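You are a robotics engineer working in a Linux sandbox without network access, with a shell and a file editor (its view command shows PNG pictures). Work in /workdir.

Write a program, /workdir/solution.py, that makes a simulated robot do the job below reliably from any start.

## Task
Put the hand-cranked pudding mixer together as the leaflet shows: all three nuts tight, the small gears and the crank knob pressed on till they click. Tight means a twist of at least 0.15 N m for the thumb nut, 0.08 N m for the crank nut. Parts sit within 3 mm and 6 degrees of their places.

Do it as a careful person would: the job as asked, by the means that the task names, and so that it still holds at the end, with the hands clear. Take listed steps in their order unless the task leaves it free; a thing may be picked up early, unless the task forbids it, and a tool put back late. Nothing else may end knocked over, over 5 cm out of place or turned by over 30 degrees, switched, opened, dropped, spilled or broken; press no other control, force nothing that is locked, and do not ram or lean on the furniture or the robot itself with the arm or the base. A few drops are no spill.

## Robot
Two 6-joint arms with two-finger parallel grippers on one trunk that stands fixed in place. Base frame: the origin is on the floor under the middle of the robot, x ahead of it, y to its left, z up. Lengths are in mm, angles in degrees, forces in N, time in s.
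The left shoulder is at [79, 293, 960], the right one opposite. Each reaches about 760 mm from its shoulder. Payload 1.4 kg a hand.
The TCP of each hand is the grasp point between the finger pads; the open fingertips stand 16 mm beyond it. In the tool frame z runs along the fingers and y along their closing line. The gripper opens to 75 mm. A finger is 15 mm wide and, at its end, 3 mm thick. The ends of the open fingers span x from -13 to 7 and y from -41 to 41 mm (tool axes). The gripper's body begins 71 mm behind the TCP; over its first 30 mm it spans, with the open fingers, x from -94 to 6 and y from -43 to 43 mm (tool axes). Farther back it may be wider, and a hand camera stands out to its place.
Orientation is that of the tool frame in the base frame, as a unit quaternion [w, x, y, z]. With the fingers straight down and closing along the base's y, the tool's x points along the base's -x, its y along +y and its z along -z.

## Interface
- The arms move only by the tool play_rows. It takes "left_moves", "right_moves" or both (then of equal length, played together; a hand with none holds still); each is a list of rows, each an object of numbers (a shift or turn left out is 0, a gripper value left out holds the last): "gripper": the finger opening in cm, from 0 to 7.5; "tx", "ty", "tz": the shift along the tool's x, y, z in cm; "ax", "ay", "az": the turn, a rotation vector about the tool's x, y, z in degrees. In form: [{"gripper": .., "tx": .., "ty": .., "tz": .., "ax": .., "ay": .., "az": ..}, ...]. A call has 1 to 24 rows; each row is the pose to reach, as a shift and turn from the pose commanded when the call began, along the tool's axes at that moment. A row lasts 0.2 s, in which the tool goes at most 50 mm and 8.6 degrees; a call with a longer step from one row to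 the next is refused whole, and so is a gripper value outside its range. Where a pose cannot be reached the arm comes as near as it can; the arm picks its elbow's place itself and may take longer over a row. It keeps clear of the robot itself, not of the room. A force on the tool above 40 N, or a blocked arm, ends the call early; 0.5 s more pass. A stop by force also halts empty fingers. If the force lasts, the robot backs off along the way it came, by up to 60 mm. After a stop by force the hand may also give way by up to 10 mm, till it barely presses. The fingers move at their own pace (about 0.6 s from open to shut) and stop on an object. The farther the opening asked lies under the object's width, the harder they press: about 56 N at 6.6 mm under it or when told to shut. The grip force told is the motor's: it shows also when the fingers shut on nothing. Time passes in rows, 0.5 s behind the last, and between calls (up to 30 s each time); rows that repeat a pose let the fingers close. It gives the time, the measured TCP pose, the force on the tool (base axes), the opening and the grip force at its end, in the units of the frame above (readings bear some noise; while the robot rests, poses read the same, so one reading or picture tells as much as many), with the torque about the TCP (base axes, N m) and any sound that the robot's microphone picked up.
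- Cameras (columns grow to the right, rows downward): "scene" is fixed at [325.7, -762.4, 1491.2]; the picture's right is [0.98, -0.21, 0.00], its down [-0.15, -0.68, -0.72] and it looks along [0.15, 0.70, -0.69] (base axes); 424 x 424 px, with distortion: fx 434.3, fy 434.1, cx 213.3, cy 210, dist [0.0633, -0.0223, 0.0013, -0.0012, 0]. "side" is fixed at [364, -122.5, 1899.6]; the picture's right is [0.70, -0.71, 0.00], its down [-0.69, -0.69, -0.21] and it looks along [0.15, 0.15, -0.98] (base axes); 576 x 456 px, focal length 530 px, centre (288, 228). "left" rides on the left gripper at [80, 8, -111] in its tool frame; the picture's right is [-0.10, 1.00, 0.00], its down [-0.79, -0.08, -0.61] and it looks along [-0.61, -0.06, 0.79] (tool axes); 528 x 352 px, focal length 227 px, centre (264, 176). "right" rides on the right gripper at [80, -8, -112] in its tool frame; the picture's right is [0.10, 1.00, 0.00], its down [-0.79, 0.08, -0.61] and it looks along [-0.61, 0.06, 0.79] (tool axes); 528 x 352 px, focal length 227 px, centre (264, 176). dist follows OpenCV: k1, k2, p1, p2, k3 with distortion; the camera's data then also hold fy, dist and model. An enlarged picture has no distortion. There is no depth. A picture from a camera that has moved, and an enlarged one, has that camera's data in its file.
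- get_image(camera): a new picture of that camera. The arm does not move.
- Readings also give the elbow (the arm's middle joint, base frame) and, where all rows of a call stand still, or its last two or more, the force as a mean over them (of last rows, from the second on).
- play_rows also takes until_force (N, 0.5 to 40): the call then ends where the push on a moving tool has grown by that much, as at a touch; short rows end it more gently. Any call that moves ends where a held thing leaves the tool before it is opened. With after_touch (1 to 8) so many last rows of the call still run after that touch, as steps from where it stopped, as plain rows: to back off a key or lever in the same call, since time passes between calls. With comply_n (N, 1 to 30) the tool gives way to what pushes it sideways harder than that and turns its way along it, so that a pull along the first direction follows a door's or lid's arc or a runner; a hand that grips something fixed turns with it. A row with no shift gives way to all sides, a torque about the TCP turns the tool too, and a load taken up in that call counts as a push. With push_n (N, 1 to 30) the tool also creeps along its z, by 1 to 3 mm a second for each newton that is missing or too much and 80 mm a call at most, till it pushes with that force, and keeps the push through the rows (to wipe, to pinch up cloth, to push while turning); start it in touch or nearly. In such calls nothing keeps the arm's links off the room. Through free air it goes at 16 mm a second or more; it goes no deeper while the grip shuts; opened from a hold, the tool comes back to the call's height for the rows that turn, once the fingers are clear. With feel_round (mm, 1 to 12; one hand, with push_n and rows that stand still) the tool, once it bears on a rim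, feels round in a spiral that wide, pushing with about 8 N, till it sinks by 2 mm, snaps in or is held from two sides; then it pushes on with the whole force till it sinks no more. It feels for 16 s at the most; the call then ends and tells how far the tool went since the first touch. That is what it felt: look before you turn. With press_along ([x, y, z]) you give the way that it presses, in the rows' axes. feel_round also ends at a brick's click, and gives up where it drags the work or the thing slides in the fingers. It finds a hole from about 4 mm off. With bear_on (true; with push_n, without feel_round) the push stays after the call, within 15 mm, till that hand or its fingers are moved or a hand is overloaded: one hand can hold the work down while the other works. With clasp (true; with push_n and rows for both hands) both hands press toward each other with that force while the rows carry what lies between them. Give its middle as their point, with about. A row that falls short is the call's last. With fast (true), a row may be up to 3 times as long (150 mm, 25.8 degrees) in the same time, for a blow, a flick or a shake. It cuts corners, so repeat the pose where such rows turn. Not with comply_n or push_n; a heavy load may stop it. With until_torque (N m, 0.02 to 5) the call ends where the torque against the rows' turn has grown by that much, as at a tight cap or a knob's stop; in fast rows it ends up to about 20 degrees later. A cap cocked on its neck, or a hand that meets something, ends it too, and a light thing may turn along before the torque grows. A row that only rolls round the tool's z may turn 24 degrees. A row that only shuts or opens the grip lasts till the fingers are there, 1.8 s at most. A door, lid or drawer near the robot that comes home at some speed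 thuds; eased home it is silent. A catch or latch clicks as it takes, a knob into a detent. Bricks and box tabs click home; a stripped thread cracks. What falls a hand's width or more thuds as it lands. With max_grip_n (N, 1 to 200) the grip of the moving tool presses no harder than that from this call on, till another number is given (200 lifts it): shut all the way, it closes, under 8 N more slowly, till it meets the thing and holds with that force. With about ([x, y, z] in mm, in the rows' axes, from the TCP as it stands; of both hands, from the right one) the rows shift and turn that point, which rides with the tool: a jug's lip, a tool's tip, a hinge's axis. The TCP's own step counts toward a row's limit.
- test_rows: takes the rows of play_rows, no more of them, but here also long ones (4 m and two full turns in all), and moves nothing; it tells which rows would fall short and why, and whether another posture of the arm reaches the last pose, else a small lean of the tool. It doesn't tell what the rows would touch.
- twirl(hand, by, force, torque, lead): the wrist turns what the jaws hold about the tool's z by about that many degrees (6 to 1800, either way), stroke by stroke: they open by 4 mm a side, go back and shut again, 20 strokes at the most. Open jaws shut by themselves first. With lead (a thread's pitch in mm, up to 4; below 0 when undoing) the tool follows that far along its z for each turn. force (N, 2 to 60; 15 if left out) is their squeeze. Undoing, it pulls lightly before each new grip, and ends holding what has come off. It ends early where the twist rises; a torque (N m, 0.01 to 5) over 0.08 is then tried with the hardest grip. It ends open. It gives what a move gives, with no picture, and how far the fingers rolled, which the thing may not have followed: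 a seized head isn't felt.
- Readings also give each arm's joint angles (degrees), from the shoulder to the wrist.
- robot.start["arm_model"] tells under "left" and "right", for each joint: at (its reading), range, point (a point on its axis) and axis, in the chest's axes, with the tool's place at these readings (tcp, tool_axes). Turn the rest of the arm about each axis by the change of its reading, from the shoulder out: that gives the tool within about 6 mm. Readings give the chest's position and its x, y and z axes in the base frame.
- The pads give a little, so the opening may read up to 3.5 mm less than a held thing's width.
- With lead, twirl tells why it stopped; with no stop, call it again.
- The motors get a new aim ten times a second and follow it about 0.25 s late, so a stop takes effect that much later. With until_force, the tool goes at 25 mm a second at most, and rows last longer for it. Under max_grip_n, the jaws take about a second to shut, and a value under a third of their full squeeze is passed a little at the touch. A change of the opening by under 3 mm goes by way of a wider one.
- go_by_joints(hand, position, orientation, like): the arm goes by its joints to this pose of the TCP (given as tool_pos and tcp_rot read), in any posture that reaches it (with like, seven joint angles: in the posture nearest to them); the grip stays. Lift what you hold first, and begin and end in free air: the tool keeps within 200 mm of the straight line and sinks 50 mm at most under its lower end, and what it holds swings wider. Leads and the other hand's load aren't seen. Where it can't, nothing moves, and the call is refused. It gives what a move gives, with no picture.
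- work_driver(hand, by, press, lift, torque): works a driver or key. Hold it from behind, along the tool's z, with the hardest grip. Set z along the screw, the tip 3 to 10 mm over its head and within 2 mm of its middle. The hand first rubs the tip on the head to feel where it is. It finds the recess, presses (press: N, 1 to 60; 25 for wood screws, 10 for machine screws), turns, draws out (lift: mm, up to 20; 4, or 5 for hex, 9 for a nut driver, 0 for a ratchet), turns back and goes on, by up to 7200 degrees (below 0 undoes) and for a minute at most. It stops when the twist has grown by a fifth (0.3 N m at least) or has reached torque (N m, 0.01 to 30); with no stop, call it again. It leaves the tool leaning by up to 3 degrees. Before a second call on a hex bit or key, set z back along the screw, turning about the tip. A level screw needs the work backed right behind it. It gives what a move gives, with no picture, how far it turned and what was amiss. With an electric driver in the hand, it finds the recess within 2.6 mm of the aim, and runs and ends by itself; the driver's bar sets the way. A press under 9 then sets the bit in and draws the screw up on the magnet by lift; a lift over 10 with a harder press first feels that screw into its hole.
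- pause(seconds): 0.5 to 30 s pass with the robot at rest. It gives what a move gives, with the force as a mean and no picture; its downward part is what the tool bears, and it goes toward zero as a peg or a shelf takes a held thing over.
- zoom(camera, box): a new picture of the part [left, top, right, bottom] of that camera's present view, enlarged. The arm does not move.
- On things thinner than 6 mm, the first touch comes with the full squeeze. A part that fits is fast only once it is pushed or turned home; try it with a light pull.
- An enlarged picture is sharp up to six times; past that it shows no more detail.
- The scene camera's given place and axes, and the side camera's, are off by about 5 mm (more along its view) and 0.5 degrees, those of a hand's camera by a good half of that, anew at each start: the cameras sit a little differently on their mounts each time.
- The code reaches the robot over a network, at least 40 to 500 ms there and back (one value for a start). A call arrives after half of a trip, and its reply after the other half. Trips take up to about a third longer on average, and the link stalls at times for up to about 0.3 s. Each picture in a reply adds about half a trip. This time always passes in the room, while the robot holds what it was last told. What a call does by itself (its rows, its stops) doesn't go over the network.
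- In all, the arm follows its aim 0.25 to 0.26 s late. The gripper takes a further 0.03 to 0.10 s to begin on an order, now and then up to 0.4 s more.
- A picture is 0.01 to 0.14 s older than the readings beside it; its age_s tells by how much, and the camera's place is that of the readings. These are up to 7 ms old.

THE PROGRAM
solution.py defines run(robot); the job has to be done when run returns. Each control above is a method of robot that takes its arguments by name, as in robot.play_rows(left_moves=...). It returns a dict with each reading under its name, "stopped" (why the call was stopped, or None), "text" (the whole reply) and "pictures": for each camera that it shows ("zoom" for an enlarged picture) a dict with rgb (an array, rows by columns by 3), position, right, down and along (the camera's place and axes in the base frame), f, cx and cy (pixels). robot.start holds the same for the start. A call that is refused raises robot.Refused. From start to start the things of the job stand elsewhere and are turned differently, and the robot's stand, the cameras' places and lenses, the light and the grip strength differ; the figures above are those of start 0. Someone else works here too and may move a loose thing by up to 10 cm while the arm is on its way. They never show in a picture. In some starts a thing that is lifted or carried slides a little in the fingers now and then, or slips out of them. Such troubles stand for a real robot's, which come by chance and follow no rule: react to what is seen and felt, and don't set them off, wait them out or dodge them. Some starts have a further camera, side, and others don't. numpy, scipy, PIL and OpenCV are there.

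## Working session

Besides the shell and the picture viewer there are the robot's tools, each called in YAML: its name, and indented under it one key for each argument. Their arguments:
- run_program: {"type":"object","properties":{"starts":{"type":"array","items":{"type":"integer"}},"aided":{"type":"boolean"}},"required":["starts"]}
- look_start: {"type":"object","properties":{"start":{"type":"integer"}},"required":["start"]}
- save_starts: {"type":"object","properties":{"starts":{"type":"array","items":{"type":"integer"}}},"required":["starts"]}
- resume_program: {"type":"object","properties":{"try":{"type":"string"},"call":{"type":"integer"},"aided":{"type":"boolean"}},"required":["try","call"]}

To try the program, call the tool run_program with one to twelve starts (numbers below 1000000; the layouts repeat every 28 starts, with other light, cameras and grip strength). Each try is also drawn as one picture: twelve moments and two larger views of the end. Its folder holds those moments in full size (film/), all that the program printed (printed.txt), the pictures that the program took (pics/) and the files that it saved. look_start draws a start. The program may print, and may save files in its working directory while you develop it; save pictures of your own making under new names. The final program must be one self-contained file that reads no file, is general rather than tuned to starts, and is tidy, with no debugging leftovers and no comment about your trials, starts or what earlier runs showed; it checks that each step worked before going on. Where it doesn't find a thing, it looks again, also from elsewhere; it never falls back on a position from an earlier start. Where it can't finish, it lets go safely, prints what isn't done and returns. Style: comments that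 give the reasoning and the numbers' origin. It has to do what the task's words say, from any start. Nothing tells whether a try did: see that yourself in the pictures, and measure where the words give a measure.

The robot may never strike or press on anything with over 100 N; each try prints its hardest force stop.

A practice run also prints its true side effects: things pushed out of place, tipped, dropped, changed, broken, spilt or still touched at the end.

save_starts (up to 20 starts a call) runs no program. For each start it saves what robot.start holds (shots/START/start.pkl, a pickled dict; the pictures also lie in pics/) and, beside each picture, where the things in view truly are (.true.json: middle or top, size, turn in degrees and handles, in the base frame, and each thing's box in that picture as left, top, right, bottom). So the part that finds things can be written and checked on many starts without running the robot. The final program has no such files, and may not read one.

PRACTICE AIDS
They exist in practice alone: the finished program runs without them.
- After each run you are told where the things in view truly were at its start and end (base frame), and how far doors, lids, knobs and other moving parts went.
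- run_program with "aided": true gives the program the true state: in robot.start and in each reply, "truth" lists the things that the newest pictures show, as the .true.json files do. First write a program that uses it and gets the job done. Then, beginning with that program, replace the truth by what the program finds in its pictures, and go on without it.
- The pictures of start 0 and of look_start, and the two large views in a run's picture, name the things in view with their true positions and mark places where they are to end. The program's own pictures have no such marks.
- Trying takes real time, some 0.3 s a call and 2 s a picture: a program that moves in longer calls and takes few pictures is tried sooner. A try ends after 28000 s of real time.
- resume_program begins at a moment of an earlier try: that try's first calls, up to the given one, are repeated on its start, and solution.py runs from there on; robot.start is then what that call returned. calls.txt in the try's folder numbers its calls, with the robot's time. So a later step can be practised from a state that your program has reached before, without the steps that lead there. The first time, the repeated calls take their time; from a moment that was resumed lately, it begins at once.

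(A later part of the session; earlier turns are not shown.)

```bash
cd /workdir; cat src/70* src/80* src/85*
```

```text
# ======================================================================================
# Finding the things
# ======================================================================================

class Lookout:
    """Knows where the things are, by looking at them."""

    def __init__(self, robot):
        self.robot = robot
        self.arms = [Arm(robot, "left"), Arm(robot, "right")]
        self.things, self.bowl = [], None
        self.mounted = []       # the parts that are on the bowl, and go where it goes
        self.surveyed = False
        self.furthest = 700.0

    def relief(self, but=()):
        # Until the table has been surveyed, something as tall as the bowl may stand anywhere.
        things = [thing for thing in self.things if thing not in but]
        return Relief(things, TABLE if self.surveyed else TABLE + 125)

    def go(self, arm, T, opening=None):
        for other in self.arms:
            if other is not arm:
                self.park(other)
        arm.follow(way_to(arm, T, self.relief([arm.held]), 15, opening), opening)

    def park(self, arm):
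        """Out to the side and high up, clear of the other arm and of the cameras' view."""
        T = pose(arm.linkage.base + [150, 190 * arm.side, 30], facing(50 * arm.side))
        if norm(arm.T[:3, 3] - T[:3, 3]) > 60:
            arm.follow(way_to(arm, T, self.relief([arm.held]), 15))

    def bowl_guesses(self, views):
        """Likely places of the bowl: green patches with its round outline."""
        poses = poses_at(np.arange(250, 850, 6), np.arange(-600, 600, 6), [TABLE], [0])
        scores = np.zeros(len(poses))
        for view in views:
            points, tangents, weights = view.outline(self.bowl.shape, upright([550, 0, TABLE]))
            wall = np.abs(np.hypot(points[:, 0], points[:, 1]) - 84) < 12
            red, green, blue = view.blurred(1.5).transpose(2, 0, 1) + 10
            mint = ((green > 1.08 * red) & (green > blue)).astype(np.float32)
            mint = cv2.GaussianBlur(mint, (0, 0), 40 * view.scale([550, 0, TABLE]))
            share = sample(mint, view.pixels(poses[:, :3, 3] + 55 * UP))
            outline = view.agreement((points[wall], tangents[wall], weights[wall]), poses, 4, 80)
            scores = np.maximum(scores, (outline + 0.5 * share) * view.shows(poses[:, :3, 3] + 55 * UP))
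        return [T for T, _ in peaks(poses, scores, 3, 80)]

    def sight_bowl(self, view, yaw_known):
        """Fit the bowl in a view whose direction may be 9 degrees off."""
        shape, fits = self.bowl.shape, []
        yaws = [0] if yaw_known else range(0, 180, 10)
        swings = np.array([view.T @ pose(R=rot([x, y, 0])) @ inv(view.T)
                           for x in np.arange(-9, 9.1, 0.6) for y in np.arange(-9, 9.1, 0.6)])
        for yaw in yaws:
            T = self.bowl.T @ upright([0, 0, 0], yaw)
            scores = view.agreement(view.outline(shape, T), swings @ T, 2.5)
            fits += [(score, T) for T, score in peaks(swings @ T, scores, 2, 4)]
        fits = [fit([view], shape, T, [20, 20, 20, 4, 4, 6], reach=reach)
                for _, T in sorted(fits, key=lambda pair: -pair[0])[:4] for reach in (4, 9)]
        best = max(fits, key=lambda found: found.score)
        # The rim's two edges are 3.7 mm apart, and a fit can take one for the other.
        tries = [fit([view], shape, shifted(best.T, 3 * way * axis), [20, 20, 20, 4, 4, 6], reach=2)
                 for axis in view.T[:3, :3].T for way in (-1, 1)]
        return max(tries + [best], key=lambda found: found.score)

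    def learn_arms(self):
        """Find the bowl, and learn the arms' errors by seeing it from postures that differ a lot."""
        for arm in self.arms:
            self.park(arm)
        fixed = [View(self.robot.get_image(camera=name)["pictures"][name])
                 for name in ("scene", "side") if name in self.robot.start["pictures"]]
        self.bowl = Thing(BOWL, upright([550, 0, TABLE]))
        guesses, sightings = self.bowl_guesses(fixed), []
        self.bowl.T = guesses.pop(0)
        for arm in sorted(self.arms, key=lambda arm: norm(arm.linkage.base - self.bowl.T[:3, 3])):
            used, pictures, seen = [], [], 0
            while seen < 6:
                if len(used) > 14:
                    raise Trouble(f"the {arm.name} hand's camera does not find the bowl")
                middle = self.bowl.T[:3, 3] + 50 * UP
                options = viewpoints(arm, middle, (300, 380), self.relief(), 15, middle[0] + 100)
                if used:
                    T, q, _, _ = max(options, key=lambda o: min(norm((o[1] - q) * [2, 1, 1, 1, 1, 0.5]) for q in used))
                else:
                    T, q, _, _ = min(options, key=lambda o: abs(o[2]) + abs(o[3] - 15))
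                used.append(q)
                self.go(arm, T, 75)
                view = arm.picture()
                pictures.append(view)
                found = self.sight_bowl(view, bool(sightings))
                if found.score > 0.45:
                    close = arm.picture(apply(found.T, self.bowl.shape.corners), 6)
                    arm.compare_mount()
                    found = fit([close], self.bowl.shape, close.T @ inv(view.T) @ found.T, [10, 10, 10, 3, 3, 3])
                    view = close
                debug("cal", arm.name, q.round(), round(found.score, 2), found.T[:3, 3].round(1))
                if found.score < 0.55:
                    if not sightings and guesses:
                        self.bowl.T, used = guesses.pop(0), []
                    continue
                if not sightings:
                    self.bowl.T = upright([*found.T[:2, 3], TABLE], yaw_of(found.T))
                turn = np.kron(np.eye(2), view.T[:3, :3])
                # Neighbouring edge samples err alike, so a fit is less sure than its sum says.
                covariance = 9 * np.linalg.inv(turn.T @ found.info @ turn + 0.01 * np.eye(6))
                q = arm.linkage.joints(view.told @ inv(arm.told_mount), nearest=True)
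                sightings.append((arm, q, inv(view.T) @ found.T, covariance))
                seen += 1
                if seen in (1, 6):
                    score = arm.find_mount(pictures)
                    debug("mount", round(score, 2), gap(arm.mount, arm.told_mount).round(2))
                self.bowl.T, misfits = calibrate(self.arms, sightings, self.bowl.T)
            debug(arm.errors.round(2), np.round(misfits, 1), self.bowl.T[:3, 3].round(1))
        self.things.append(self.bowl)
        self.furthest = self.bowl.T[0, 3] + 100

    # ---- close looks ----

    def blockers(self, view, point, but=()):
        """The (shape, pose) of the things that may stand between the camera and a point."""
        found, sight = [], (point - view.eye)[:2]
        for thing in self.things:
            if thing not in but and not any(thing is arm.held for arm in self.arms):
                offset = (thing.T[:3, 3] - view.eye)[:2]
                nearest = sight * np.clip(offset @ sight / (sight @ sight), 0, 1)
                if norm(offset - nearest) < np.abs(thing.shape.corners[:, :2]).max() + 70:
                    found.append((thing.shape, thing.T))
        return found

    def search(self, view, thing, radius, swing=12.0):
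        """The best fit of a standing thing within `radius` mm and `swing` degrees of its pose."""
        x, y, z = thing.T[:3, 3]
        blockers = self.blockers(view, thing.T[:3, 3], [thing])
        extent = np.abs(thing.shape.corners[:, :2]).max()
        swing, step = min(swing, thing.kind.period / 2), max(1.0, radius / 12)
        steps = np.arange(-radius, radius + 0.1, step)
        yaws = np.linspace(-swing, swing, 2 * math.ceil(math.radians(swing) * extent / step / 1.5) + 1)
        poses = poses_at(x + steps, y + steps, [z], yaw_of(thing.T) + yaws)
        level = upright([x, y, z], yaw_of(thing.T))
        scores = view.agreement(view.outline(thing.shape, level, blockers), poses, 0.7 * step)
        spread = [4, 4, 1.2, 0.4, 0.4, 6 if thing.kind.period else 0.01]
        fits = [fit([view], thing.shape, T, spread, blockers, reach=1.5 * step) for T, _ in peaks(poses, scores, 2, 3)]
        return max(fits + [Fit(thing.T)], key=lambda found: found.score)

    def look_at(self, arm, thing, radius=7.0):
        """A close look at a standing thing from where the hand is."""
        view = arm.picture(apply(thing.T, thing.shape.corners), radius + 2)
        found = self.search(view, thing, radius)
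        debug("look", thing.kind.name, round(found.score, 2), gap(found.T, thing.T))
        if found.score > 0.45:
            thing.T = found.T
        return found.score > 0.45

    def mixer(self):
        """The bowl with what is on it, as one shape. The beaters are loose, and are left out."""
        back = inv(self.bowl.T)
        return Group([(thing.shape, back @ thing.T) for thing in [self.bowl] + self.mounted if thing.kind is not BEATER])

    def shift_mixer(self, T):
        change = T @ inv(self.bowl.T)
        for thing in [self.bowl] + self.mounted:
            thing.T = change @ thing.T

    def sight_mixer(self, views, reach=4.0):
        level = upright([*self.bowl.T[:2, 3], TABLE], yaw_of(self.bowl.T))
        found = fit(views, self.mixer(), self.bowl.T, [5, 5, 2, 0.5, 0.5, 3], reach=reach, anchor=level)
        debug("mixer", round(found.score, 2), gap(found.T, self.bowl.T), found.T[2, 3].round(1))
        if found.score > 0.45:
            self.shift_mixer(found.T)
        return found.score > 0.45

    def sight_held(self, arm, views, spread, reach=2.0):
        """Measure how the part lies in the fingers."""
        views = [view.moved(arm.mount) for view in views]
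        fingers = [(finger_shape(arm.opening + 1.6, edges=False), np.eye(4))]
        found = fit(views, arm.held.shape, arm.hold, spread, fingers, reach)
        debug("held", round(found.score, 2), gap(found.T, arm.hold), arm.opening)
        if found.score > 0.4:
            arm.hold = found.T
        return found.score > 0.4


# ======================================================================================
# Taking, carrying and putting down
# ======================================================================================

def levelled(T, yaw=None):
    return upright(T[:3, 3], yaw_of(T) if yaw is None else yaw)


class Handler(Lookout):

    def __init__(self, robot):
        super().__init__(robot)
        self.reserved = []      # outlines on the table within which nothing may be put down
        self.known_table = None

    def loose(self):
        return [thing for thing in self.things if thing.kind.handles and thing not in self.mounted]

    def on_table(self, point):
        """How far inside the stretch that is known to be table a point lies: things stood all round it."""
        if self.known_table is None:
            feet = [apply(thing.T, thing.kind.rim) for thing in self.things if thing is not self.bowl]
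            self.known_table = cv2.convexHull(np.concatenate(feet)[:, :2].astype(np.float32))
        return cv2.pointPolygonTest(self.known_table, (float(point[0]), float(point[1])), True)

    # ---- one part ----

    def pick(self, thing, arm, grip):
        """Take a standing part. The hand keeps its planned heading where the part is round."""
        yaw = yaw_of(thing.T) if thing.kind.spins is ANY else None

        def tool():
            return levelled(thing.T, yaw) @ inv(grip.hold)

        self.go(arm, hover_over(arm, tool(), grip.rise), grip.gape)
        arm.approach(hover_over(arm, tool(), grip.rise))
        if not self.look_at(arm, thing):
            raise Trouble(f"the {thing.kind.name} is not where it was")
        arm.approach(hover_over(arm, tool(), grip.rise))
        arm.move(tool(), pace=8)
        debug("down", gap(arm.T, tool()))
        self.look_at(arm, thing, 3)
        for _ in range(2):
            miss = gap(arm.T, tool())
            if norm(miss[:2]) > 1.8 or abs(miss[2]) > 1.5:
                arm.play([nudged(arm.aim, -0.7 * miss)])
                debug("down", gap(arm.T, tool()))
        arm.play([arm.aim] * 2, 0)
        debug("shut", gap(arm.T, tool()), arm.opening, arm.reply[arm.name + "_grip_force"])
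        if not grip.width - 4.5 < arm.opening < grip.width + 2:
            raise Trouble(f"the fingers did not get hold of the {thing.kind.name}")
        hold = inv(arm.T) @ thing.T
        # The fingers have drawn the handle to the middle between them.
        arm.held, arm.hold = thing, shifted(hold, [0, -apply(hold, thing.kind.handles[grip.handle][0])[1], 0])
        arm.move(hover_over(arm, tool(), 15), pace=6)
        view = arm.picture(apply(arm.T @ arm.hold, thing.shape.corners), 5)
        self.sight_held(arm, [view], [1, 1, 1, 2, 2, 2])

    def let_go(self, arm, grip):
        thing = arm.held
        thing.T, arm.held = arm.T @ arm.hold, None
        arm.play([arm.aim] * 2, grip.gape)
        arm.move(hover_over(arm, arm.T, grip.rise), pace=8)

    def put_down(self, arm, grip, T):
        thing, tool = arm.held, T @ inv(arm.hold)
        self.go(arm, shifted(tool, 12 * UP))
        arm.approach(shifted(tool, 8 * UP), 2)
        arm.move(shifted(tool, -2 * UP), pace=2.5)
        debug("put", gap(arm.T, tool), arm.force)
        self.let_go(arm, grip)
        thing.T = upright([*thing.T[:2, 3], T[2, 3]], yaw_of(thing.T))
        self.look_at(arm, thing)

    def ways_to_take(self, thing):
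        """The best ways to take a part; whatever is in the way of all of them is set aside first."""
        for _ in range(3):
            relief = self.relief([thing])
            takes = takings(self.arms, thing.kind, thing.T, relief)
            if not takes or takes[0].cost > 6.5:
                takes = sorted(takes + takings(self.arms, thing.kind, thing.T, relief, True), key=lambda move: move.cost)
            if takes:
                return takes
            others = sorted((other for other in self.loose() if other is not thing),
                            key=lambda other: norm(other.T[:3, 3] - thing.T[:3, 3]))[:5]
            for blocker in others + [None]:
                relief = self.relief([thing] + ([blocker] if blocker else others))
                takes = takings(self.arms, thing.kind, thing.T, relief, True)
                if takes:
                    break
            else:
                break
            hand = apply(thing.T @ inv(takes[0].grip.hold), hand_points(75, 1))
            self.reserved.append(cv2.convexHull(hand[:, :2].astype(np.float32)))
            try:
                self.set_aside(blocker or others[0])
            finally:
                self.reserved.pop()
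        raise Trouble(f"no hand can take the {thing.kind.name}")

    def spots(self, thing, wanted, relief):
        """Free places for a part, best first: handy for the arm that works at `wanted`."""
        arm, found = reach_of(self.arms, wanted)[0], []
        middle = (thing.kind.rim.min(0) + thing.kind.rim.max(0)) / 2
        for x in range(280, 640, 20):
            for y in range(-700, 701, 20):
                spot = np.array([x, y, 0.0])
                floor = float(relief.under(spot))
                if floor < TABLE + 5 and self.on_table(spot) > 25 and norm(apply(thing.T, middle)[:2] - spot[:2]) > 30:
                    far = norm((spot - arm.linkage.base)[:2])
                    cost = max(far - 420, 300 - far, 0) / 30 + norm((spot - wanted)[:2]) / 400
                    found.append((cost + 0.8 * sum(relief.under(spot, beside) > floor + 9 for beside in (44, 60)), spot + floor * UP))
        return sorted(found, key=lambda pair: pair[0]), middle

    def set_aside(self, thing, goals=None, wanted=None):
        """Put a part on a free and handy spot, turned as nearly as may be like one of the goals."""
        takes, relief = self.ways_to_take(thing), self.relief([thing])
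        wanted = goals[0][:3, 3] if goals else self.workplace[:3, 3]
        spots, middle = self.spots(thing, wanted, relief)
        best, tried = None, 0
        for cost, spot in spots:
            if best and (best.cost < cost + takes[0].cost + 0.5 or tried > 12):
                break
            poses = [upright(spot, yaw_of(thing.T) + spin) @ pose(-middle) for spin in ANY]
            poses = [T for T in poses if self.is_free(thing, T, relief)]
            tried += bool(poses)
            for T in poses if goals and thing.kind.spins is not ANY else [None] * bool(poses):
                askew = 0 if T is None else min(abs(wrap(yaw_of(T) - yaw_of(goal))) for goal in goals) / 30
                move = bringing(takes[:60], poses if T is None else [T], 25, relief)
                if move and (not best or move.cost + cost + askew < best.cost):
                    best = Move(move.cost + cost + askew, move.arm, move.grip, move.goal)
        if not best:
            raise Trouble(f"there is no place to put the {thing.kind.name}")
        debug("ASIDE", thing.kind.name, thing.T[:3, 3].round(), best.arm.name, best.grip.tilt, best.grip.handle, round(best.cost, 1), best.goal[:3, 3].round(), round(yaw_of(best.goal)))
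        self.carry(thing, best, lambda goal: self.put_down(best.arm, best.grip, goal))

    def is_free(self, thing, T, relief):
        rim = apply(T, thing.kind.rim)
        if relief.under(apply(T, thing.kind.points), 14).max() > T[2, 3] + 0.5 or min(map(self.on_table, rim[::4])) < 5:
            return False
        return not any(cv2.pointPolygonTest(outline, (float(x), float(y)), True) > -12
                       for outline in self.reserved for x, y, _ in rim[::2])

    def carry(self, thing, move, then):
        """Take the part; a round one may end turned otherwise, so that the hand's heading is as planned."""
        self.pick(thing, move.arm, move.grip)
        goal = move.goal
        if thing.kind.spins is ANY:
            goal = levelled(goal, yaw_of(goal @ inv(move.grip.hold) @ move.arm.hold))
        return then(goal)

    def align(self, arm, seat, above, looks=2):
        """Bring the held part to `above` mm over its seat (a pose in the bowl's frame), by sight."""
        def tool():
            return shifted(self.bowl.T @ seat, above * UP) @ inv(arm.hold)

        for k in range(looks):
            arm.approach(tool(), 2)
            wide = arm.picture()
            close = arm.picture(apply(arm.T @ arm.hold, arm.held.shape.corners), 12)
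            wide.T = close.T
            self.sight_held(arm, [close], [1, 1, 1, 2, 2, 2])
            wide.cover = close.cover = arm.cover()
            self.sight_mixer([wide, close])
            debug("align", gap(arm.T @ arm.hold, shifted(self.bowl.T @ seat, above * UP)), arm.lag)
        arm.approach(tool())
        debug("align", gap(arm.T @ arm.hold, shifted(self.bowl.T @ seat, above * UP)), arm.lag)

    # ---- the bowl ----

    def choose_workplace(self):
        """Where the bowl should stand, so that an upright hand can turn all three nuts."""
        start, others, options = levelled(self.bowl.T), [t for t in self.things if t is not self.bowl], []
        for dx in range(-260, 1, 15):
            for dy in range(-120, 121, 15):
                for turn in range(-90, 91, 15):
                    T = nudged(start, np.array([dx, dy, 0, 0, 0, turn]))
                    far = [reach_of(self.arms, apply(T, [x, 0, 0]))[1] for x in (-STUD, 0, STUD)]
                    other = max(norm((T[:3, 3] - arm.linkage.base)[:2]) for arm in self.arms)
                    cost = sum(max(r - 430, 330 - r, 0) for r in far) / 14 + max(other - 500, 0) / 40
                    if self.on_table(T[:3, 3]) > 35:
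                        options.append((cost + math.hypot(dx, dy) / 200 + abs(turn) / 50, T))
        best = None
        for cost, T in sorted(options, key=lambda pair: pair[0]):
            if best and best[0] <= cost:
                break
            swept = swept_by(slide_poses(start, T), others)
            if all(thing.kind.handles for thing in swept):
                cost += sum(2.0 if thing.kind in (BEATER, BRIDGE, LID) else 0.8 for thing in swept)
                if (not best or cost < best[0]) and self.rim_grip(T, swept):
                    best = cost, T, swept
        if not best:
            raise Trouble("there is no place within reach for the bowl")
        debug("WORKPLACE", round(best[0], 1), start[:3, 3].round(), best[1][:3, 3].round(), round(yaw_of(best[1])), [t.kind.name for t in best[2]])
        return best[1]

    def rim_grip(self, T, but=()):
        """The best (arm, pose of the tool on the bowl) for sliding the bowl to T."""
        relief, poses, found = self.relief([self.bowl, *but]), slide_poses(levelled(self.bowl.T), T), []
        for arm in self.arms:
            for grip in rim_grips():
                if arm.joints_for(shifted(poses[0] @ grip, 45 * UP)) is not None:
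                    costs = [strain(arm, P @ grip, 30, relief) for P in poses[:-1:4] + poses[-1:]]
                    if None not in costs:
                        # Pulled by the point that leads, the bowl follows without twisting the grip.
                        leads = unit(poses[0][:3, :3] @ (grip[:3, 3] * [1, 1, 0])) @ unit(T[:3, 3] - poses[0][:3, 3])
                        found.append((max(costs) - leads, arm, grip))
        return min(found, key=lambda option: option[0])[1:] if found else None

    def bring_bowl(self):
        self.workplace = self.choose_workplace()
        poses = slide_poses(levelled(self.bowl.T), self.workplace)
        track = np.concatenate([apply(T, at_height(ring(112), 0)) for T in poses] + [apply(poses[-1], BOWL.rim)])
        self.reserved.append(cv2.convexHull(track[:, :2].astype(np.float32)))
        for thing in sorted(swept_by(poses, self.loose()), key=lambda thing: thing.T[0, 3]):
            self.set_aside(thing)
        self.reserved.pop()
        arm, grip = self.rim_grip(self.workplace)

        def tool(back=0):
            return levelled(self.bowl.T) @ grip @ pose([0, 0, -back])

        self.go(arm, tool(35), 30)
        arm.approach(tool(35))
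        self.sight_mixer([arm.picture()], 6)
        arm.approach(tool(30))
        arm.move(tool(), pace=8)
        arm.play([arm.aim] * 2, 0)
        debug("rim", arm.opening, gap(arm.T, tool()))
        held = inv(arm.T) @ self.bowl.T
        self.workplace[2, 3] = self.bowl.T[2, 3]
        path = slide_poses(levelled(self.bowl.T), self.workplace)
        aims = [arm.aim]
        for T in path:
            aims += between(aims[-1], arm.aim_for(shifted(T @ grip, 1.0 * UP)), 8)
        arm.play(aims[1:] + aims[-1:])
        debug("slid", arm.opening, arm.force, gap(arm.T @ held, self.workplace))
        self.bowl.T = levelled(arm.T @ held)
        arm.play([arm.aim] * 2, 30)
        arm.move(arm.T @ pose([0, 0, -35]), pace=8)
        self.sight_mixer([arm.picture()], 8)


# ======================================================================================
# Putting the mixer together
# ======================================================================================

class Fitter(Handler):

    def fetch(self, kind, seats, rise, steepest=90):
        """Take a part of that kind so that it can be brought down on one of the seats (poses in the
        bowl's frame) from `rise` mm above. Returns the arm, its grip and the seat."""
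        for hop in range(5):
            goals, options = spun([self.bowl.T @ seat for seat in seats], kind.spins), []
            things = [thing for thing in self.loose() if thing.kind is kind]
            for thing in things:
                relief = self.relief([thing])
                takes = [take for take in takings(self.arms, kind, thing.T, relief) if take.grip.tilt <= steepest]
                move = bringing(takes, goals, rise, relief)
                options += [(move, thing)] if move else []
            move, thing = min(options, key=lambda pair: pair[0].cost, default=(None, None))
            if move and move.cost < 9 + 3 * hop:
                debug("FETCH", kind.name, thing.T[:3, 3].round(), move.arm.name, move.grip.tilt, round(move.cost, 1))
                return move.arm, move.grip, self.carry(thing, move, lambda goal: levelled(inv(self.bowl.T) @ goal))
            self.set_aside(thing or min(things, key=lambda thing: reach_of(self.arms, thing.T[:3, 3])[1]), goals)
        raise Trouble(f"no hand can bring the {kind.name} to its place")

    def height(self, arm, seat):
        """How far the held part is over its seat."""
        return (inv(self.bowl.T @ seat) @ arm.T @ arm.hold)[2, 3]

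    def lower(self, arm, seat, above, pace=2.0):
        arm.move(shifted(self.bowl.T @ seat, above * UP) @ inv(arm.hold), pace)
        debug("  lower", above, gap(arm.T @ arm.hold, self.bowl.T @ seat), arm.force)
        return self.height(arm, seat)
```

```bash
cd /workdir; for f in build tap state truth e1 e2 offline lib mont collect; do echo "## $f"; cat dev/$f.py; done
```

```text
## build
#!/usr/bin/env python3
"""build.py exp.py [state.pkl]"""
import sys,glob,pickle,base64,zlib,math
src=''.join(open(f).read() for f in sorted(glob.glob('/workdir/src/*.py')))
L={s:{n:(round(float(T[0,3])),round(float(T[1,3])),round(math.degrees(math.atan2(T[1,0],T[0,0])))) for n,T in l if n in('bowl','bridge','lid tray','gear tray')} for s,l in pickle.load(open('/workdir/dev/layouts.pkl','rb')).items()}
src+=''.join(open('/workdir/dev/'+f).read() for f in('tap.py','truth.py','state.py'))+f'\nLAYOUTS={L}\n'
blob=None
if len(sys.argv)>2:
    raw=open(sys.argv[2],'rb').read(); blob=base64.b64encode(zlib.compress(raw)).decode(); print('call',pickle.loads(raw)['calls'])
src+=f'BLOB={blob!r}\n'+open(sys.argv[1]).read()
compile(src,'solution','exec'); open('/workdir/solution.py','w').write(src)
## tap

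import pickle, time
np.set_printoptions(suppress=True, linewidth=200, precision=2)
def debug(*a):
    with open('debug.txt','a') as f: print(*a,file=f)
class Tap:
    """records calls"""
    def __init__(s, robot):
        s._r = robot; s.start = s.start0 = robot.start; s.Refused = robot.Refused; s.log = [('start', {}, None)]; s.truth = robot.start.get('truth'); s.before=0
        s.seen=list(s.truth or []); s.pics=0
    def __getattr__(s, name):
        f = getattr(s._r, name)
        def g(**kw):
            try: r = f(**kw)
            except s.Refused as e:
                debug('REFUSED',name,e); raise
            s.log.append((name, kw, None))
            extra=[l for l in r['text'].split('\n') if not any(k in l for k in('time:','_tool_pos','_tcp_rot','_contact_force','_moment','_grip_','_joint angles','_elbow','chest','joints allow','mean force','.png','age_s'))]
            if extra and name not in('get_image','zoom'): debug('   >>',len(s.log)-1+s.before,name,' | '.join(extra)[:400])
            if r.get('truth'):
                s.truth = r['truth']; names={t['name'] for t in s.truth}
                s.seen=list(s.truth)+[t for t in s.seen if t['name'] not in names]
            s.last=r
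            return r
        return g
## state
import base64, zlib
KINDS={k.name:k for k in PARTS+(BOWL,LID_TRAY,GEAR_TRAY)}
def dump(L,tag):
    th=L.things
    d=dict(things=[(t.kind.name,t.T) for t in th],mounted=[th.index(t) for t in L.mounted],
        start={k:L.robot.start0[k] for k in('arm_model','chest position')},
        arms=[dict({k:getattr(a,k) for k in('errors','aim','lag','tries','mount','told_mount','hold')},held=th.index(a.held) if a.held else None) for a in L.arms],
        attrs={k:v for k,v in vars(L).items() if isinstance(v,(int,float,bool,np.ndarray,np.floating))})
    n=len(L.robot.log)-1+L.robot.before
    d['calls']=n; pickle.dump(d,open(f'state_{tag}.pkl','wb')); debug('== STATE',tag,'call',n)
def restore(cls,robot,blob):
    d=pickle.loads(zlib.decompress(base64.b64decode(blob)))
    st=dict(robot._r.pause(seconds=0.5)); st.update(d['start'])
    st['pictures']={n:robot._r.get_image(camera=n)['pictures'][n] for n in('left','right')}
    robot.start=robot.start0=st; robot.before=d['calls']+3
    L=cls(robot); L.things=[Thing(KINDS[n],T) for n,T in d['things']]; L.mounted=[L.things[i] for i in d['mounted']]
    L.bowl=[t for t in L.things if t.kind is BOWL][0]; vars(L).update(d['attrs'])
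    for a,s in zip(L.arms,d['arms']):
        vars(a).update(s); a.held=None if s['held'] is None else L.things[s['held']]; a.told_mounts=[a.told_mount]
    return L
def truth_of(L,kind,near=None):
    """true pose relative to the bowl of the things of that kind (centre offset, tilt)"""
    T=L.robot.seen; b=[t for t in T if t['name']=='mixer bowl'][0]; B=inv(upright(np.array(b['centre'])-[0,0,56],b['yaw']))
    return [(apply(B,t['centre']).round(1).tolist(),round(wrap(t['yaw']-b['yaw'])),t['tilt'],t['foot_top_z']) for t in T if NAMES.get(t['name']) is kind]
def aided_things(L):
    tr=[t for t in L.robot.seen if t['name'] in NAMES]; b=[t for t in tr if t['name']=='mixer bowl'][0]
    off=L.bowl.T[:3,3]+56*UP-b['centre']
    if abs(wrap(yaw_of(L.bowl.T)-b['yaw']))>90: L.bowl.T=L.bowl.T@upright([0,0,0],180)
    th=[true_thing(t,off) for t in tr if t is not b]; have={t.kind for t in th}
    lay=min(LAYOUTS.values(),key=lambda l:norm(np.array(l['bowl'][:2])-b['centre'][:2])+norm(np.array(l['bridge'][:2])-[t for t in tr if t['name']=='gear bridge'][0]['centre'][:2]))
    for k in(LID_TRAY,GEAR_TRAY):
        if k not in have: x,y,yaw=lay[k.name]; th.append(Thing(k,upright([x+off[0],y+off[1],TABLE],yaw)))
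    L.things=[L.bowl]+th; L.surveyed=True
## truth
NAMES={'mixer bowl':BOWL,'wire beater':BEATER,'gear bridge':BRIDGE,'large gear':LARGE_GEAR,'gear cover':COVER,'crank arm':CRANK,'splash lid':LID,'small gear':SMALL_GEAR,'thumb nut':THUMB_NUT,'crank nut':CRANK_NUT,'crank knob':KNOB,'grey lid tray':LID_TRAY,'grey gear tray':GEAR_TRAY}
def true_thing(t,off=(0,0,0)):
    k=NAMES[t['name']]; c={CRANK:[22,0,0],LID:[0,64,0]}.get(k,[0,0,0])
    return Thing(k,upright([*(np.array(t['centre'])+off)[:2],t['foot_top_z'][0]],t['yaw'])@pose(-np.array(c,float)))
def complete(things):
    """add the tray that the truth leaves out"""
    kinds=[t.kind for t in things]; bowl=things[kinds.index(BOWL)]
    if LID_TRAY not in kinds:
        br=things[kinds.index(BRIDGE)]; things.append(Thing(LID_TRAY,upright([*apply(br.T,[0,105.5,0])[:2],TABLE],yaw_of(br.T))))
    if GEAR_TRAY not in kinds:
        things.append(Thing(GEAR_TRAY,upright([min((448,498,548),key=lambda x:abs(x+95-bowl.T[0,3])),bowl.T[1,3]-290,TABLE],-90)))
    return things
## e1
def simple(L,kind,seats,entry,clear,tag):
    arm,grip,seat=L.fetch(kind,seats,clear+18)
    L.go(arm,shifted(L.bowl.T@seat,(entry+12)*UP)@inv(arm.hold))
    L.align(arm,seat,entry+4); dump(L,tag+'_aligned')
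    if L.lower(arm,seat,entry-6)>entry-3: debug('STUCK'); dump(L,tag+'_stuck'); raise Trouble('stuck')
    L.lower(arm,seat,-3,3); th=arm.held
    L.let_go(arm,grip); L.mounted.append(th); th.T=L.bowl.T@seat
    v=arm.picture(); L.sight_mixer([v]); L.look_at(arm,th,3); debug('true',truth_of(L,kind)); dump(L,tag)
    return seat
def run(robot):
    robot=Tap(robot); L=Fitter(robot); L.learn_arms(); aided_things(L); dump(L,'cal')
    L.bring_bowl(); dump(L,'slid')
    seats=[pose([w*SOCKET,0,7]) for w in(1,-1)]
    for k in range(2):
        s=simple(L,BEATER,seats,20,83,f'beater{k}'); seats=[x for x in seats if norm(x[:3,3]-s[:3,3])>5]
    simple(L,BRIDGE,[pose([0,0,90])],22,22,'bridge')
## e2
def run(robot):
    robot=Tap(robot); L=restore(Handler,robot,BLOB); log=[]
    B=L.bowl.T[:3,3]
    for name,arm,T in(('far',L.arms[1],pose(B+[-30,-50,140],facing(45,45))),('near',L.arms[0],pose(B+[-40,20,135],facing(0,10)))):
        K=arm.linkage
        def note(tag,pic=True):
            e=np.zeros(6)
            if pic:
                v=arm.picture(); f=fit([v],BOWL.shape,L.bowl.T,[5,5,5,1,1,1],reach=4); P=v.T@inv(arm.mount); e=gap(L.bowl.T@inv(f.T)@P,P)
            log.append((name,tag,K.joints(arm.aim),np.array(arm.reply[arm.name+'_joint angles']),gap(arm.read,arm.aim),e))
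        L.go(arm,T); base=arm.aim; out=unit((base[:3,3]-K.base)*[1,1,0]); side=np.cross(UP,out); log.append(out)
        for pat,via,spin in(('A',8*UP,0),('B',8*UP+3*side,0),('D',8*UP+3*side+3*out,1.5)):
            for rep in range(6):
                A=nudged(base,np.r_[via,0,0,spin]); arm.play([A,A,base]); note(pat)
                if rep>2:
                    for z in(-4,-8): arm.play([shifted(base,z*UP)]); note(pat+str(z),z==-8)
    pickle.dump(log,open('out.pkl','wb'))
## offline
import sys; sys.path.insert(0,'/workdir/dev')
from lib import *
import lib,time
def debug(*a): print('   ',*a)
lib.debug=debug
K={k.name:k for k in PARTS+(BOWL,LID_TRAY,GEAR_TRAY)}
class R: pass
def world(s,cls=Handler):
    l=pickle.load(open('/workdir/dev/layouts.pkl','rb'))[s]
    r=R(); r.start=pickle.load(open(f'/workdir/shots/{s}/start.pkl','rb')); L=cls(r)
    L.things=[Thing(K[n],T) for n,T in l]; L.bowl=[t for t in L.things if t.kind is BOWL][0]; L.surveyed=True
    return L
## lib
import glob, pickle, json, sys, os
_src=''.join(open(f).read() for f in sorted(glob.glob('/workdir/src/*.py')))
exec(compile(_src,'src','exec'))
from PIL import Image, ImageDraw
sys.path.insert(0,'/workdir/dev')
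from mont import mont
def draw(view,items,up=1,things=(),gain=1.0):
    im=np.clip(view.rgb*float(gain),0,255).astype(np.uint8)
    im=cv2.resize(im,None,fx=up,fy=up,interpolation=cv2.INTER_CUBIC)
    for k,(shape,T) in enumerate(items):
        p,t,w=view.outline(shape,T,list(things)+[i for j,i in enumerate(items) if j!=k])
        if len(p)==0: continue
        for u in (view.pixels(apply(T,p))+.5)*up-.5:
            cv2.circle(im,(int(round(u[0]*16)),int(round(u[1]*16))),8*(up>1)+4,[(255,0,255),(255,255,0),(0,255,255)][k%3],-1,cv2.LINE_AA,4)
    return im
def quat_pose(p,q): return pose(p,Rotation.from_quat([q[1],q[2],q[3],q[0]]).as_matrix())
def topview(view,T,z,ext,res,gain=1.):
    xs=np.arange(ext[0],ext[1],res); ys=np.arange(ext[3],ext[2],-res)
    X,Y=np.meshgrid(xs,ys); P=apply(T,np.stack([X,Y,0*X+z],-1))
    return np.clip(sample(view.rgb,view.pixels(P))*float(gain),0,255).astype(np.uint8)
## mont
import sys
from PIL import Image, ImageDraw
def mont(files,out,cols=3,size=None):
    ims=[Image.open(f).convert('RGB') if isinstance(f,str) else Image.fromarray(f) for f in files]
    if size: ims=[i.resize((int(i.size[0]*size),int(i.size[1]*size)),Image.LANCZOS) for i in ims]
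    w=max(i.size[0] for i in ims); h=max(i.size[1] for i in ims)
    W=Image.new('RGB',(w*min(cols,len(ims)),h*((len(ims)+cols-1)//cols)))
    for k,(i,f) in enumerate(zip(ims,files)):
        if isinstance(f,str): ImageDraw.Draw(i).text((2,2),f.split('/')[-1][:-4],fill='yellow')
        W.paste(i,((k%cols)*w,(k//cols)*h))
    W.save(out)
if __name__=='__main__':
    mont(sys.argv[3:],'/tmp/a.png',int(sys.argv[1]),float(sys.argv[2]))
## collect
def pack(v): return dict(rgb=v.rgb,f=v.f,cx=v.centre[0]+.5,cy=v.centre[1]+.5,position=v.T[:3,3],right=v.T[:3,0],down=v.T[:3,1],along=v.T[:3,2])
def run(robot):
    robot=Tap(robot); out=dict(survey=[],orbit=[],truth={})
    def note():
        for t in robot.truth: out['truth'][t['name'],tuple(t['centre'][:2])]=t
    try:
        L=Lookout(robot); note(); t0=time.time(); L.learn_arms(); debug(time.time()-t0); note()
        out['bowl']=L.bowl.T; out['mount']={a.name:a.mount for a in L.arms}
        for arm in L.arms:
            for y in (0,230,460,690):
                for x in (330,500,670):
                    p=np.array([x,(y-115+230*(arm.side<0)*0+115)*arm.side,TABLE])
                    o=viewpoints(arm,p,(300,360,430),L.relief(),15,L.furthest)
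                    if not o: debug('no view',p); continue
                    T=min(o,key=lambda o:abs(o[2])*.3+abs(o[3])+.3*norm(apply(o[0],arm.mount[:3,3])-p))[0]
                    L.go(arm,T); v=arm.picture(); note(); out['survey'].append((arm.name,pack(v)))
                    for box in([0,0,264,176],[264,0,528,176]):
                        pic=robot.zoom(camera=arm.name,box=box)['pictures']['zoom']
                        out['survey'].append((arm.name,pack(View(pic,arm.truly(camera_pose(pic)@inv(arm.told_mount))@arm.mount))))
        done=set(); off=L.bowl.T[:3,3]+56*UP-[t for t in out['truth'].values() if 'bowl' in t['name']][0]['centre']; out['off']=off
        for t in sorted(out['truth'].values(),key=lambda t:(t['centre'][1]>0,t['centre'][0])):
            if t['name'] in done or 'leaflet' in t['name'] or 'bowl' in t['name']: continue
            done.add(t['name']); p=np.array(t['centre'])+off; arm=L.arms[0 if p[1]>0 else 1]
            big='tray' in t['name']
            o=viewpoints(arm,p,(230,280,340,400) if not big else (380,450),L.relief(),15,L.furthest); used=[]
            pts=apply(upright(p,t['yaw']),lattice(-np.array(t['size'])/2,np.array(t['size'])/2,999))
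            for k in range(3 if big else 6):
                if not o: break
                D=[apply(x[0],arm.mount[:3,3])-p for x in o]
                if not used: i=int(np.argmax([unit(d)[2]-norm(d)/2000 for d in D]))
                else: i=int(np.argmax([min(norm(unit(d)-u) for u in used)-norm(d)/1500 for d in D]))
                used.append(unit(D[i])); L.go(arm,o[i][0]); v=arm.picture(pts,4); out['orbit'].append((arm.name,pack(v),t))
    finally:
        pickle.dump(out,open('out.pkl','wb'))
```

View /workdir/start0/pics/000_side.png

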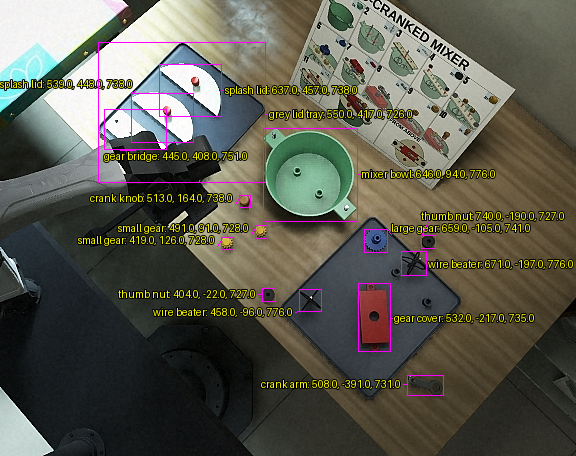

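```bash
cd /workdir; ls runs/016_start2 runs/016_start7 pics; tail -40 runs/016_start2/debug.txt | cut -c1-220; echo; tail -30 runs/016_start7/debug.txt | cut -c1-220
```

```text
pics:
layouts.png

runs/016_start2:
calls.txt
debug.txt
film
film.png
pics
printed.txt
solution.py
state_beater0.pkl
state_beater0_aligned.pkl
state_beater1.pkl
state_beater1_aligned.pkl
state_bridge.pkl
state_bridge_aligned.pkl
state_cal.pkl
state_slid.pkl

runs/016_start7:
calls.txt
debug.txt
film
film.png
pics
printed.txt
solution.py
state_beater0_aligned.pkl
state_beater0_stuck.pkl
state_cal.pkl
state_slid.pkl
FETCH beater [610. -76. 720.] right 30 2.6
look beater 0.77 [ 2.82  0.97 -1.51  0.14 -0.23  0.35]
down [ 0.31 -0.07  0.53 -0.1  -0.11 -0.02]
look beater 0.78 [ 0.15  0.13  0.8   0.01 -0.07 -0.02]
shut [-0.25 -0.9  -2.76  0.04 -0.09 -0.11] 6.6 57.5
held 0.79 [-0.8   0.45 -0.31 -0.34 -0.19 -0.07] 6.6
held 0.72 [ 0.13 -0.2  -0.07  0.18  0.12  0.01] 6.6
mixer 0.71 [ 0.35  0.1  -1.04  0.14  0.11 -0.04] 719.7
align [-1.18  0.14 -0.95 -0.51  0.07 -0.18] [-1.77 -1.26 -0.54 -0.35  0.26 -0.28]
held 0.7 [ 0.   -0.14 -0.04  0.13 -0.04 -0.03] 6.6
mixer 0.72 [-0.43  0.28 -0.24 -0.02  0.03  0.04] 719.5
align [ 1.21 -0.1   0.7  -0.15 -0.3  -0.05] [-0.97 -1.03 -0.49 -0.42  0.18 -0.31]
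align [ 0.54 -0.46  0.55 -0.09 -0.05  0.04] [-0.82 -1.1  -0.34 -0.44  0.16 -0.3 ]
== STATE beater1_aligned call 144
  lower 14 [ 1.51  0.48 15.63  0.27 -0.27  0.11] [1.2 2.8 0.5]
  lower -3 [ 1.52  0.75 -1.19  0.22 -0.17  0.12] [-3.1 -3.5  1.6]
mixer 0.66 [ 0.03  0.92  1.47  0.01 -0.14  0.03] 721.0
look beater 0.75 [ 0.48  1.31 -0.96  0.17 -0.03  0.34]
true [([-36.1, -0.1, 59.0], 76, 0, [727.0, 831.0]), ([36.1, 0.1, 59.0], -74, 0, [727.0, 831.0])]
== STATE beater1 call 150
FETCH bridge [376. 434. 724.] left 0 0.2
look bridge 0.76 [-3.79 -0.88  1.17 -0.   -0.66  0.51]
down [ 0.32  0.74 -0.71  0.01  0.31 -0.04]
look bridge 0.76 [-0.19  0.5  -0.18  0.    0.38  0.05]
shut [ 0.1   0.23 -1.44 -0.15  0.11 -0.09] 7.0 57.1
held 0.79 [-0.38 -0.02 -0.26 -0.11 -0.37  0.13] 7.0
held 0.72 [-0.07 -0.06  0.05  0.13 -0.18 -0.01] 7.0
mixer 0.62 [-0.95 -0.59  1.11 -0.19  0.19  3.74] 722.1
align [ 0.11  1.63 -2.17 -0.03 -0.11 -3.87] [-0.    0.23 -0.25  0.09  0.14 -0.17]
held 0.72 [ 0.01 -0.01  0.01  0.03  0.   -0.02] 7.0
mixer 0.58 [-0.42 -0.66 -0.41 -0.05  0.08 -3.86] 721.7
align [ 0.98 -0.08  2.17 -0.07 -0.35  3.85] [ 0.22 -0.01  0.5   0.09 -0.04 -0.21]
align [-0.39 -0.21 -1.59  0.06  0.08  0.21] [ 0.14 -0.09  0.1   0.1  -0.02 -0.16]
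== STATE bridge_aligned call 171
  lower 16 [-0.66 -0.04 15.2  -0.09 -0.    0.1 ] [ 3.1 -2.  -1.6]
  lower -3 [ 0.27 -0.04 -0.6  -0.07 -0.36  0.1 ] [ 3.4 -2.2  4.5]
mixer 0.65 [ 0.45  0.64  0.2   0.02 -0.29  0.19] 721.9
look bridge 0.64 [ 0.21  0.08 -0.2  -0.3  -0.78 -0.02]
true [([0.0, 0.0, 117.0], 0, 0, [810.0, 864.0])]
== STATE bridge call 177

down [ 1.66  0.5   2.79  0.45 -0.52 -0.03]
down [ 0.08  1.68  3.3   0.24 -0.33  0.03]
shut [ 0.18  1.58  3.5   0.25 -0.35  0.07] 6.7 52.6
held 0.75 [ 1.62  0.87  0.2  -0.45  0.    0.43] 6.7
put [ 0.64  0.22 -0.95 -0.09  0.09  0.03] [-1.7 -0.6  2.7]
look beater 0.77 [ 0.62  0.83 -0.08  0.08 -0.33  0.27]
mixer 0.75 [-1.05 -0.69 -0.09 -0.03 -0.1  -0.2 ] 719.9
rim 3.6 [-0.07  1.   -2.23 -0.16 -0.06  0.18]
slid 3.6 [ 3.4 -2.   0.9] [ 2.86 -3.08  0.9  -0.01 -0.48 -0.31]
mixer 0.73 [ 0.23 -1.44 -0.88 -0.01 -0.1  -0.28] 719.9
== STATE slid call 121
FETCH beater [ 481. -159.  724.] right 0 0.4
look beater 0.7 [-1.17 -2.43 -0.98 -0.22  0.25 -0.17]
down [ 0.36  0.73  2.56 -0.02 -0.04 -0.3 ]
look beater 0.69 [ 0.29 -0.42  0.22 -0.02 -0.07 -0.04]
down [-0.61 -0.56 -2.85  0.1  -0.02  0.04]
down [ 0.46  0.05  0.34  0.12 -0.13  0.04]
shut [ 1.35  0.25  0.72  0.16 -0.35  0.04] 6.7 53.0
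held 0.69 [-0.1   0.46 -0.46 -0.3   0.03  0.27] 6.7
held 0.69 [ 0.01 -0.14 -0.01  0.11  0.01 -0.09] 6.7
mixer 0.7 [ 1.61 -2.56  0.45  0.03  0.06  0.12] 720.4
align [-1.45  2.53 -0.36  0.28 -0.14  0.13] [-0.47  0.32  2.31  0.05 -0.07 -0.39]
held 0.69 [-0.   -0.01 -0.01  0.01 -0.01 -0.03] 6.7
mixer 0.68 [ 0.81 -0.34  0.54 -0.02 -0.03 -0.05] 720.9
align [ 0.3  -3.24 -2.34 -0.04  0.18 -0.09] [-0.27  0.12  1.29  0.05 -0.06 -0.39]
align [-0.56 -1.43 -0.7  -0.12  0.2  -0.03] [-0.31 -0.18  1.11  0.03 -0.01 -0.4 ]
== STATE beater0_aligned call 145
  lower 14 [ 0.11 -0.63 17.56  0.04  0.01  0.13] [1.9 2.9 8.6]
STUCK
== STATE beater0_stuck call 146
```

```bash
cd /workdir; python3 -c "
import json
d=json.load(open('shots/2/pics/000_side.true.json')) if __import__('os').path.exists('shots/2/pics/000_side.true.json') else None
import glob; print(glob.glob('shots/2/pics/*'))
d=json.load(open(glob.glob('shots/2/pics/*scene.true.json')[0]))
print(json.dumps(d)[:2500])
"; cat runs/016_start2/printed.txt | head -40; sed -n 170,180p runs/016_start2/calls.txt | cut -c1-200
```

```text
['shots/2/pics/000_scene.png', 'shots/2/pics/000_left.json', 'shots/2/pics/000_left.png', 'shots/2/pics/000_side.true.json', 'shots/2/pics/000_scene.json', 'shots/2/pics/000_scene.true.json', 'shots/2/pics/000_right.true.json', 'shots/2/pics/000_right.png', 'shots/2/pics/000_left.true.json', 'shots/2/pics/000_side.json', 'shots/2/pics/000_right.json', 'shots/2/pics/000_side.png']
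{"time_s": 0.0, "things": [{"name": "mixer bowl", "centre": [549.0, 99.0, 776.0], "size": [252.0, 191.0, 112.0], "yaw": -90.0, "tilt": 0, "foot_top_z": [720.0, 832.0], "box": [142, 171, 218, 247]}, {"name": "wire beater", "centre": [616.0, -82.0, 772.0], "size": [45.0, 45.0, 104.0], "yaw": -59.0, "tilt": 0, "foot_top_z": [720.0, 824.0], "box": [171, 159, 188, 182]}, {"name": "wire beater", "centre": [322.0, -326.0, 776.0], "size": [45.0, 45.0, 104.0], "yaw": -131.0, "tilt": 0, "foot_top_z": [724.0, 828.0], "box": [284, 133, 300, 163]}, {"name": "gear bridge", "centre": [382.0, 428.0, 751.0], "size": [252.0, 56.0, 54.0], "yaw": -85.0, "tilt": 0, "foot_top_z": [724.0, 778.0], "box": [180, 291, 233, 405]}, {"name": "large gear", "centre": [673.0, -215.0, 737.0], "size": [47.0, 46.0, 34.0], "yaw": -26.0, "tilt": 0, "foot_top_z": [720.0, 754.0], "box": [168, 156, 184, 171]}, {"name": "gear cover", "centre": [442.0, -217.0, 735.0], "size": [146.0, 59.0, 23.0], "yaw": 117.0, "tilt": 0, "foot_top_z": [724.0, 747.0], "box": [233, 159, 261, 187]}, {"name": "crank arm", "centre": [591.0, -408.0, 731.0], "size": [73.0, 29.0, 23.0], "yaw": -11.0, "tilt": 0, "foot_top_z": [720.0, 743.0], "box": [206, 136, 226, 146]}, {"name": "splash lid", "centre": [476.0, 469.0, 738.0], "size": [186.0, 68.0, 28.0], "yaw": -85.0, "tilt": 0, "foot_top_z": [724.0, 752.0], "box": [137, 311, 184, 394]}, {"name": "splash lid", "centre": [574.0, 477.0, 738.0], "size": [186.0, 68.0, 28.0], "yaw": -85.0, "tilt": 0, "foot_top_z": [724.0, 752.0], "box": [86, 305, 139, 386]}, {"name": "small gear", "centre": [280.0, -150.0, 728.0], "size": [23.0, 23.0, 17.0], "yaw": 27.0, "tilt": 0, "foot_top_z": [720.0, 737.0], "box": [291, 187, 300, 196]}, {"name": "small gear", "centre": [375.0, 66.0, 728.0], "size": [23.0,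 23.0, 17.0], "yaw": -178.0, "tilt": 0, "foot_top_z": [720.0, 737.0], "box": [244, 225, 254, 236]}, {"name": "thumb nut", "centre": [570.0, -307.0, 731.0], "size": [28.0, 28.0, 15.0], "yaw": -76.0, "tilt": 0, "foot_top_z": [724.0, 739.0], "box": [210, 150, 219, 158]}, {"name": "thumb nut", "centre": [308.0, -41.0, 727.0], "size": [28.0, 28.0, 15.0], "yaw": 119.0, "tilt": 0, "foot_top_z": [720.0, 735.0], "box": [275, 206, 287, 215]}, {"name": "crank nut", "centre": [304.0, 227.0, 726.0], "size": [24.0, 24.0, 13.0], "yaw": 118.0, "tilt": 0, "foot_top_z": [720.0, 733.0], "box": [261, 272, 272, 283]}, {"name": "crank knob", "centre": [383.0, 146.0, 738.0], "size": [24.0, 24.0, 36.0], "yaw": -130
170 271.7 s zoom
171 273.4 s play_rows
172 275.1 s play_rows
173 277.2 s play_rows
174 279.4 s play_rows
175 281.1 s play_rows
176 281.3 s get_image
177 281.6 s zoom
```

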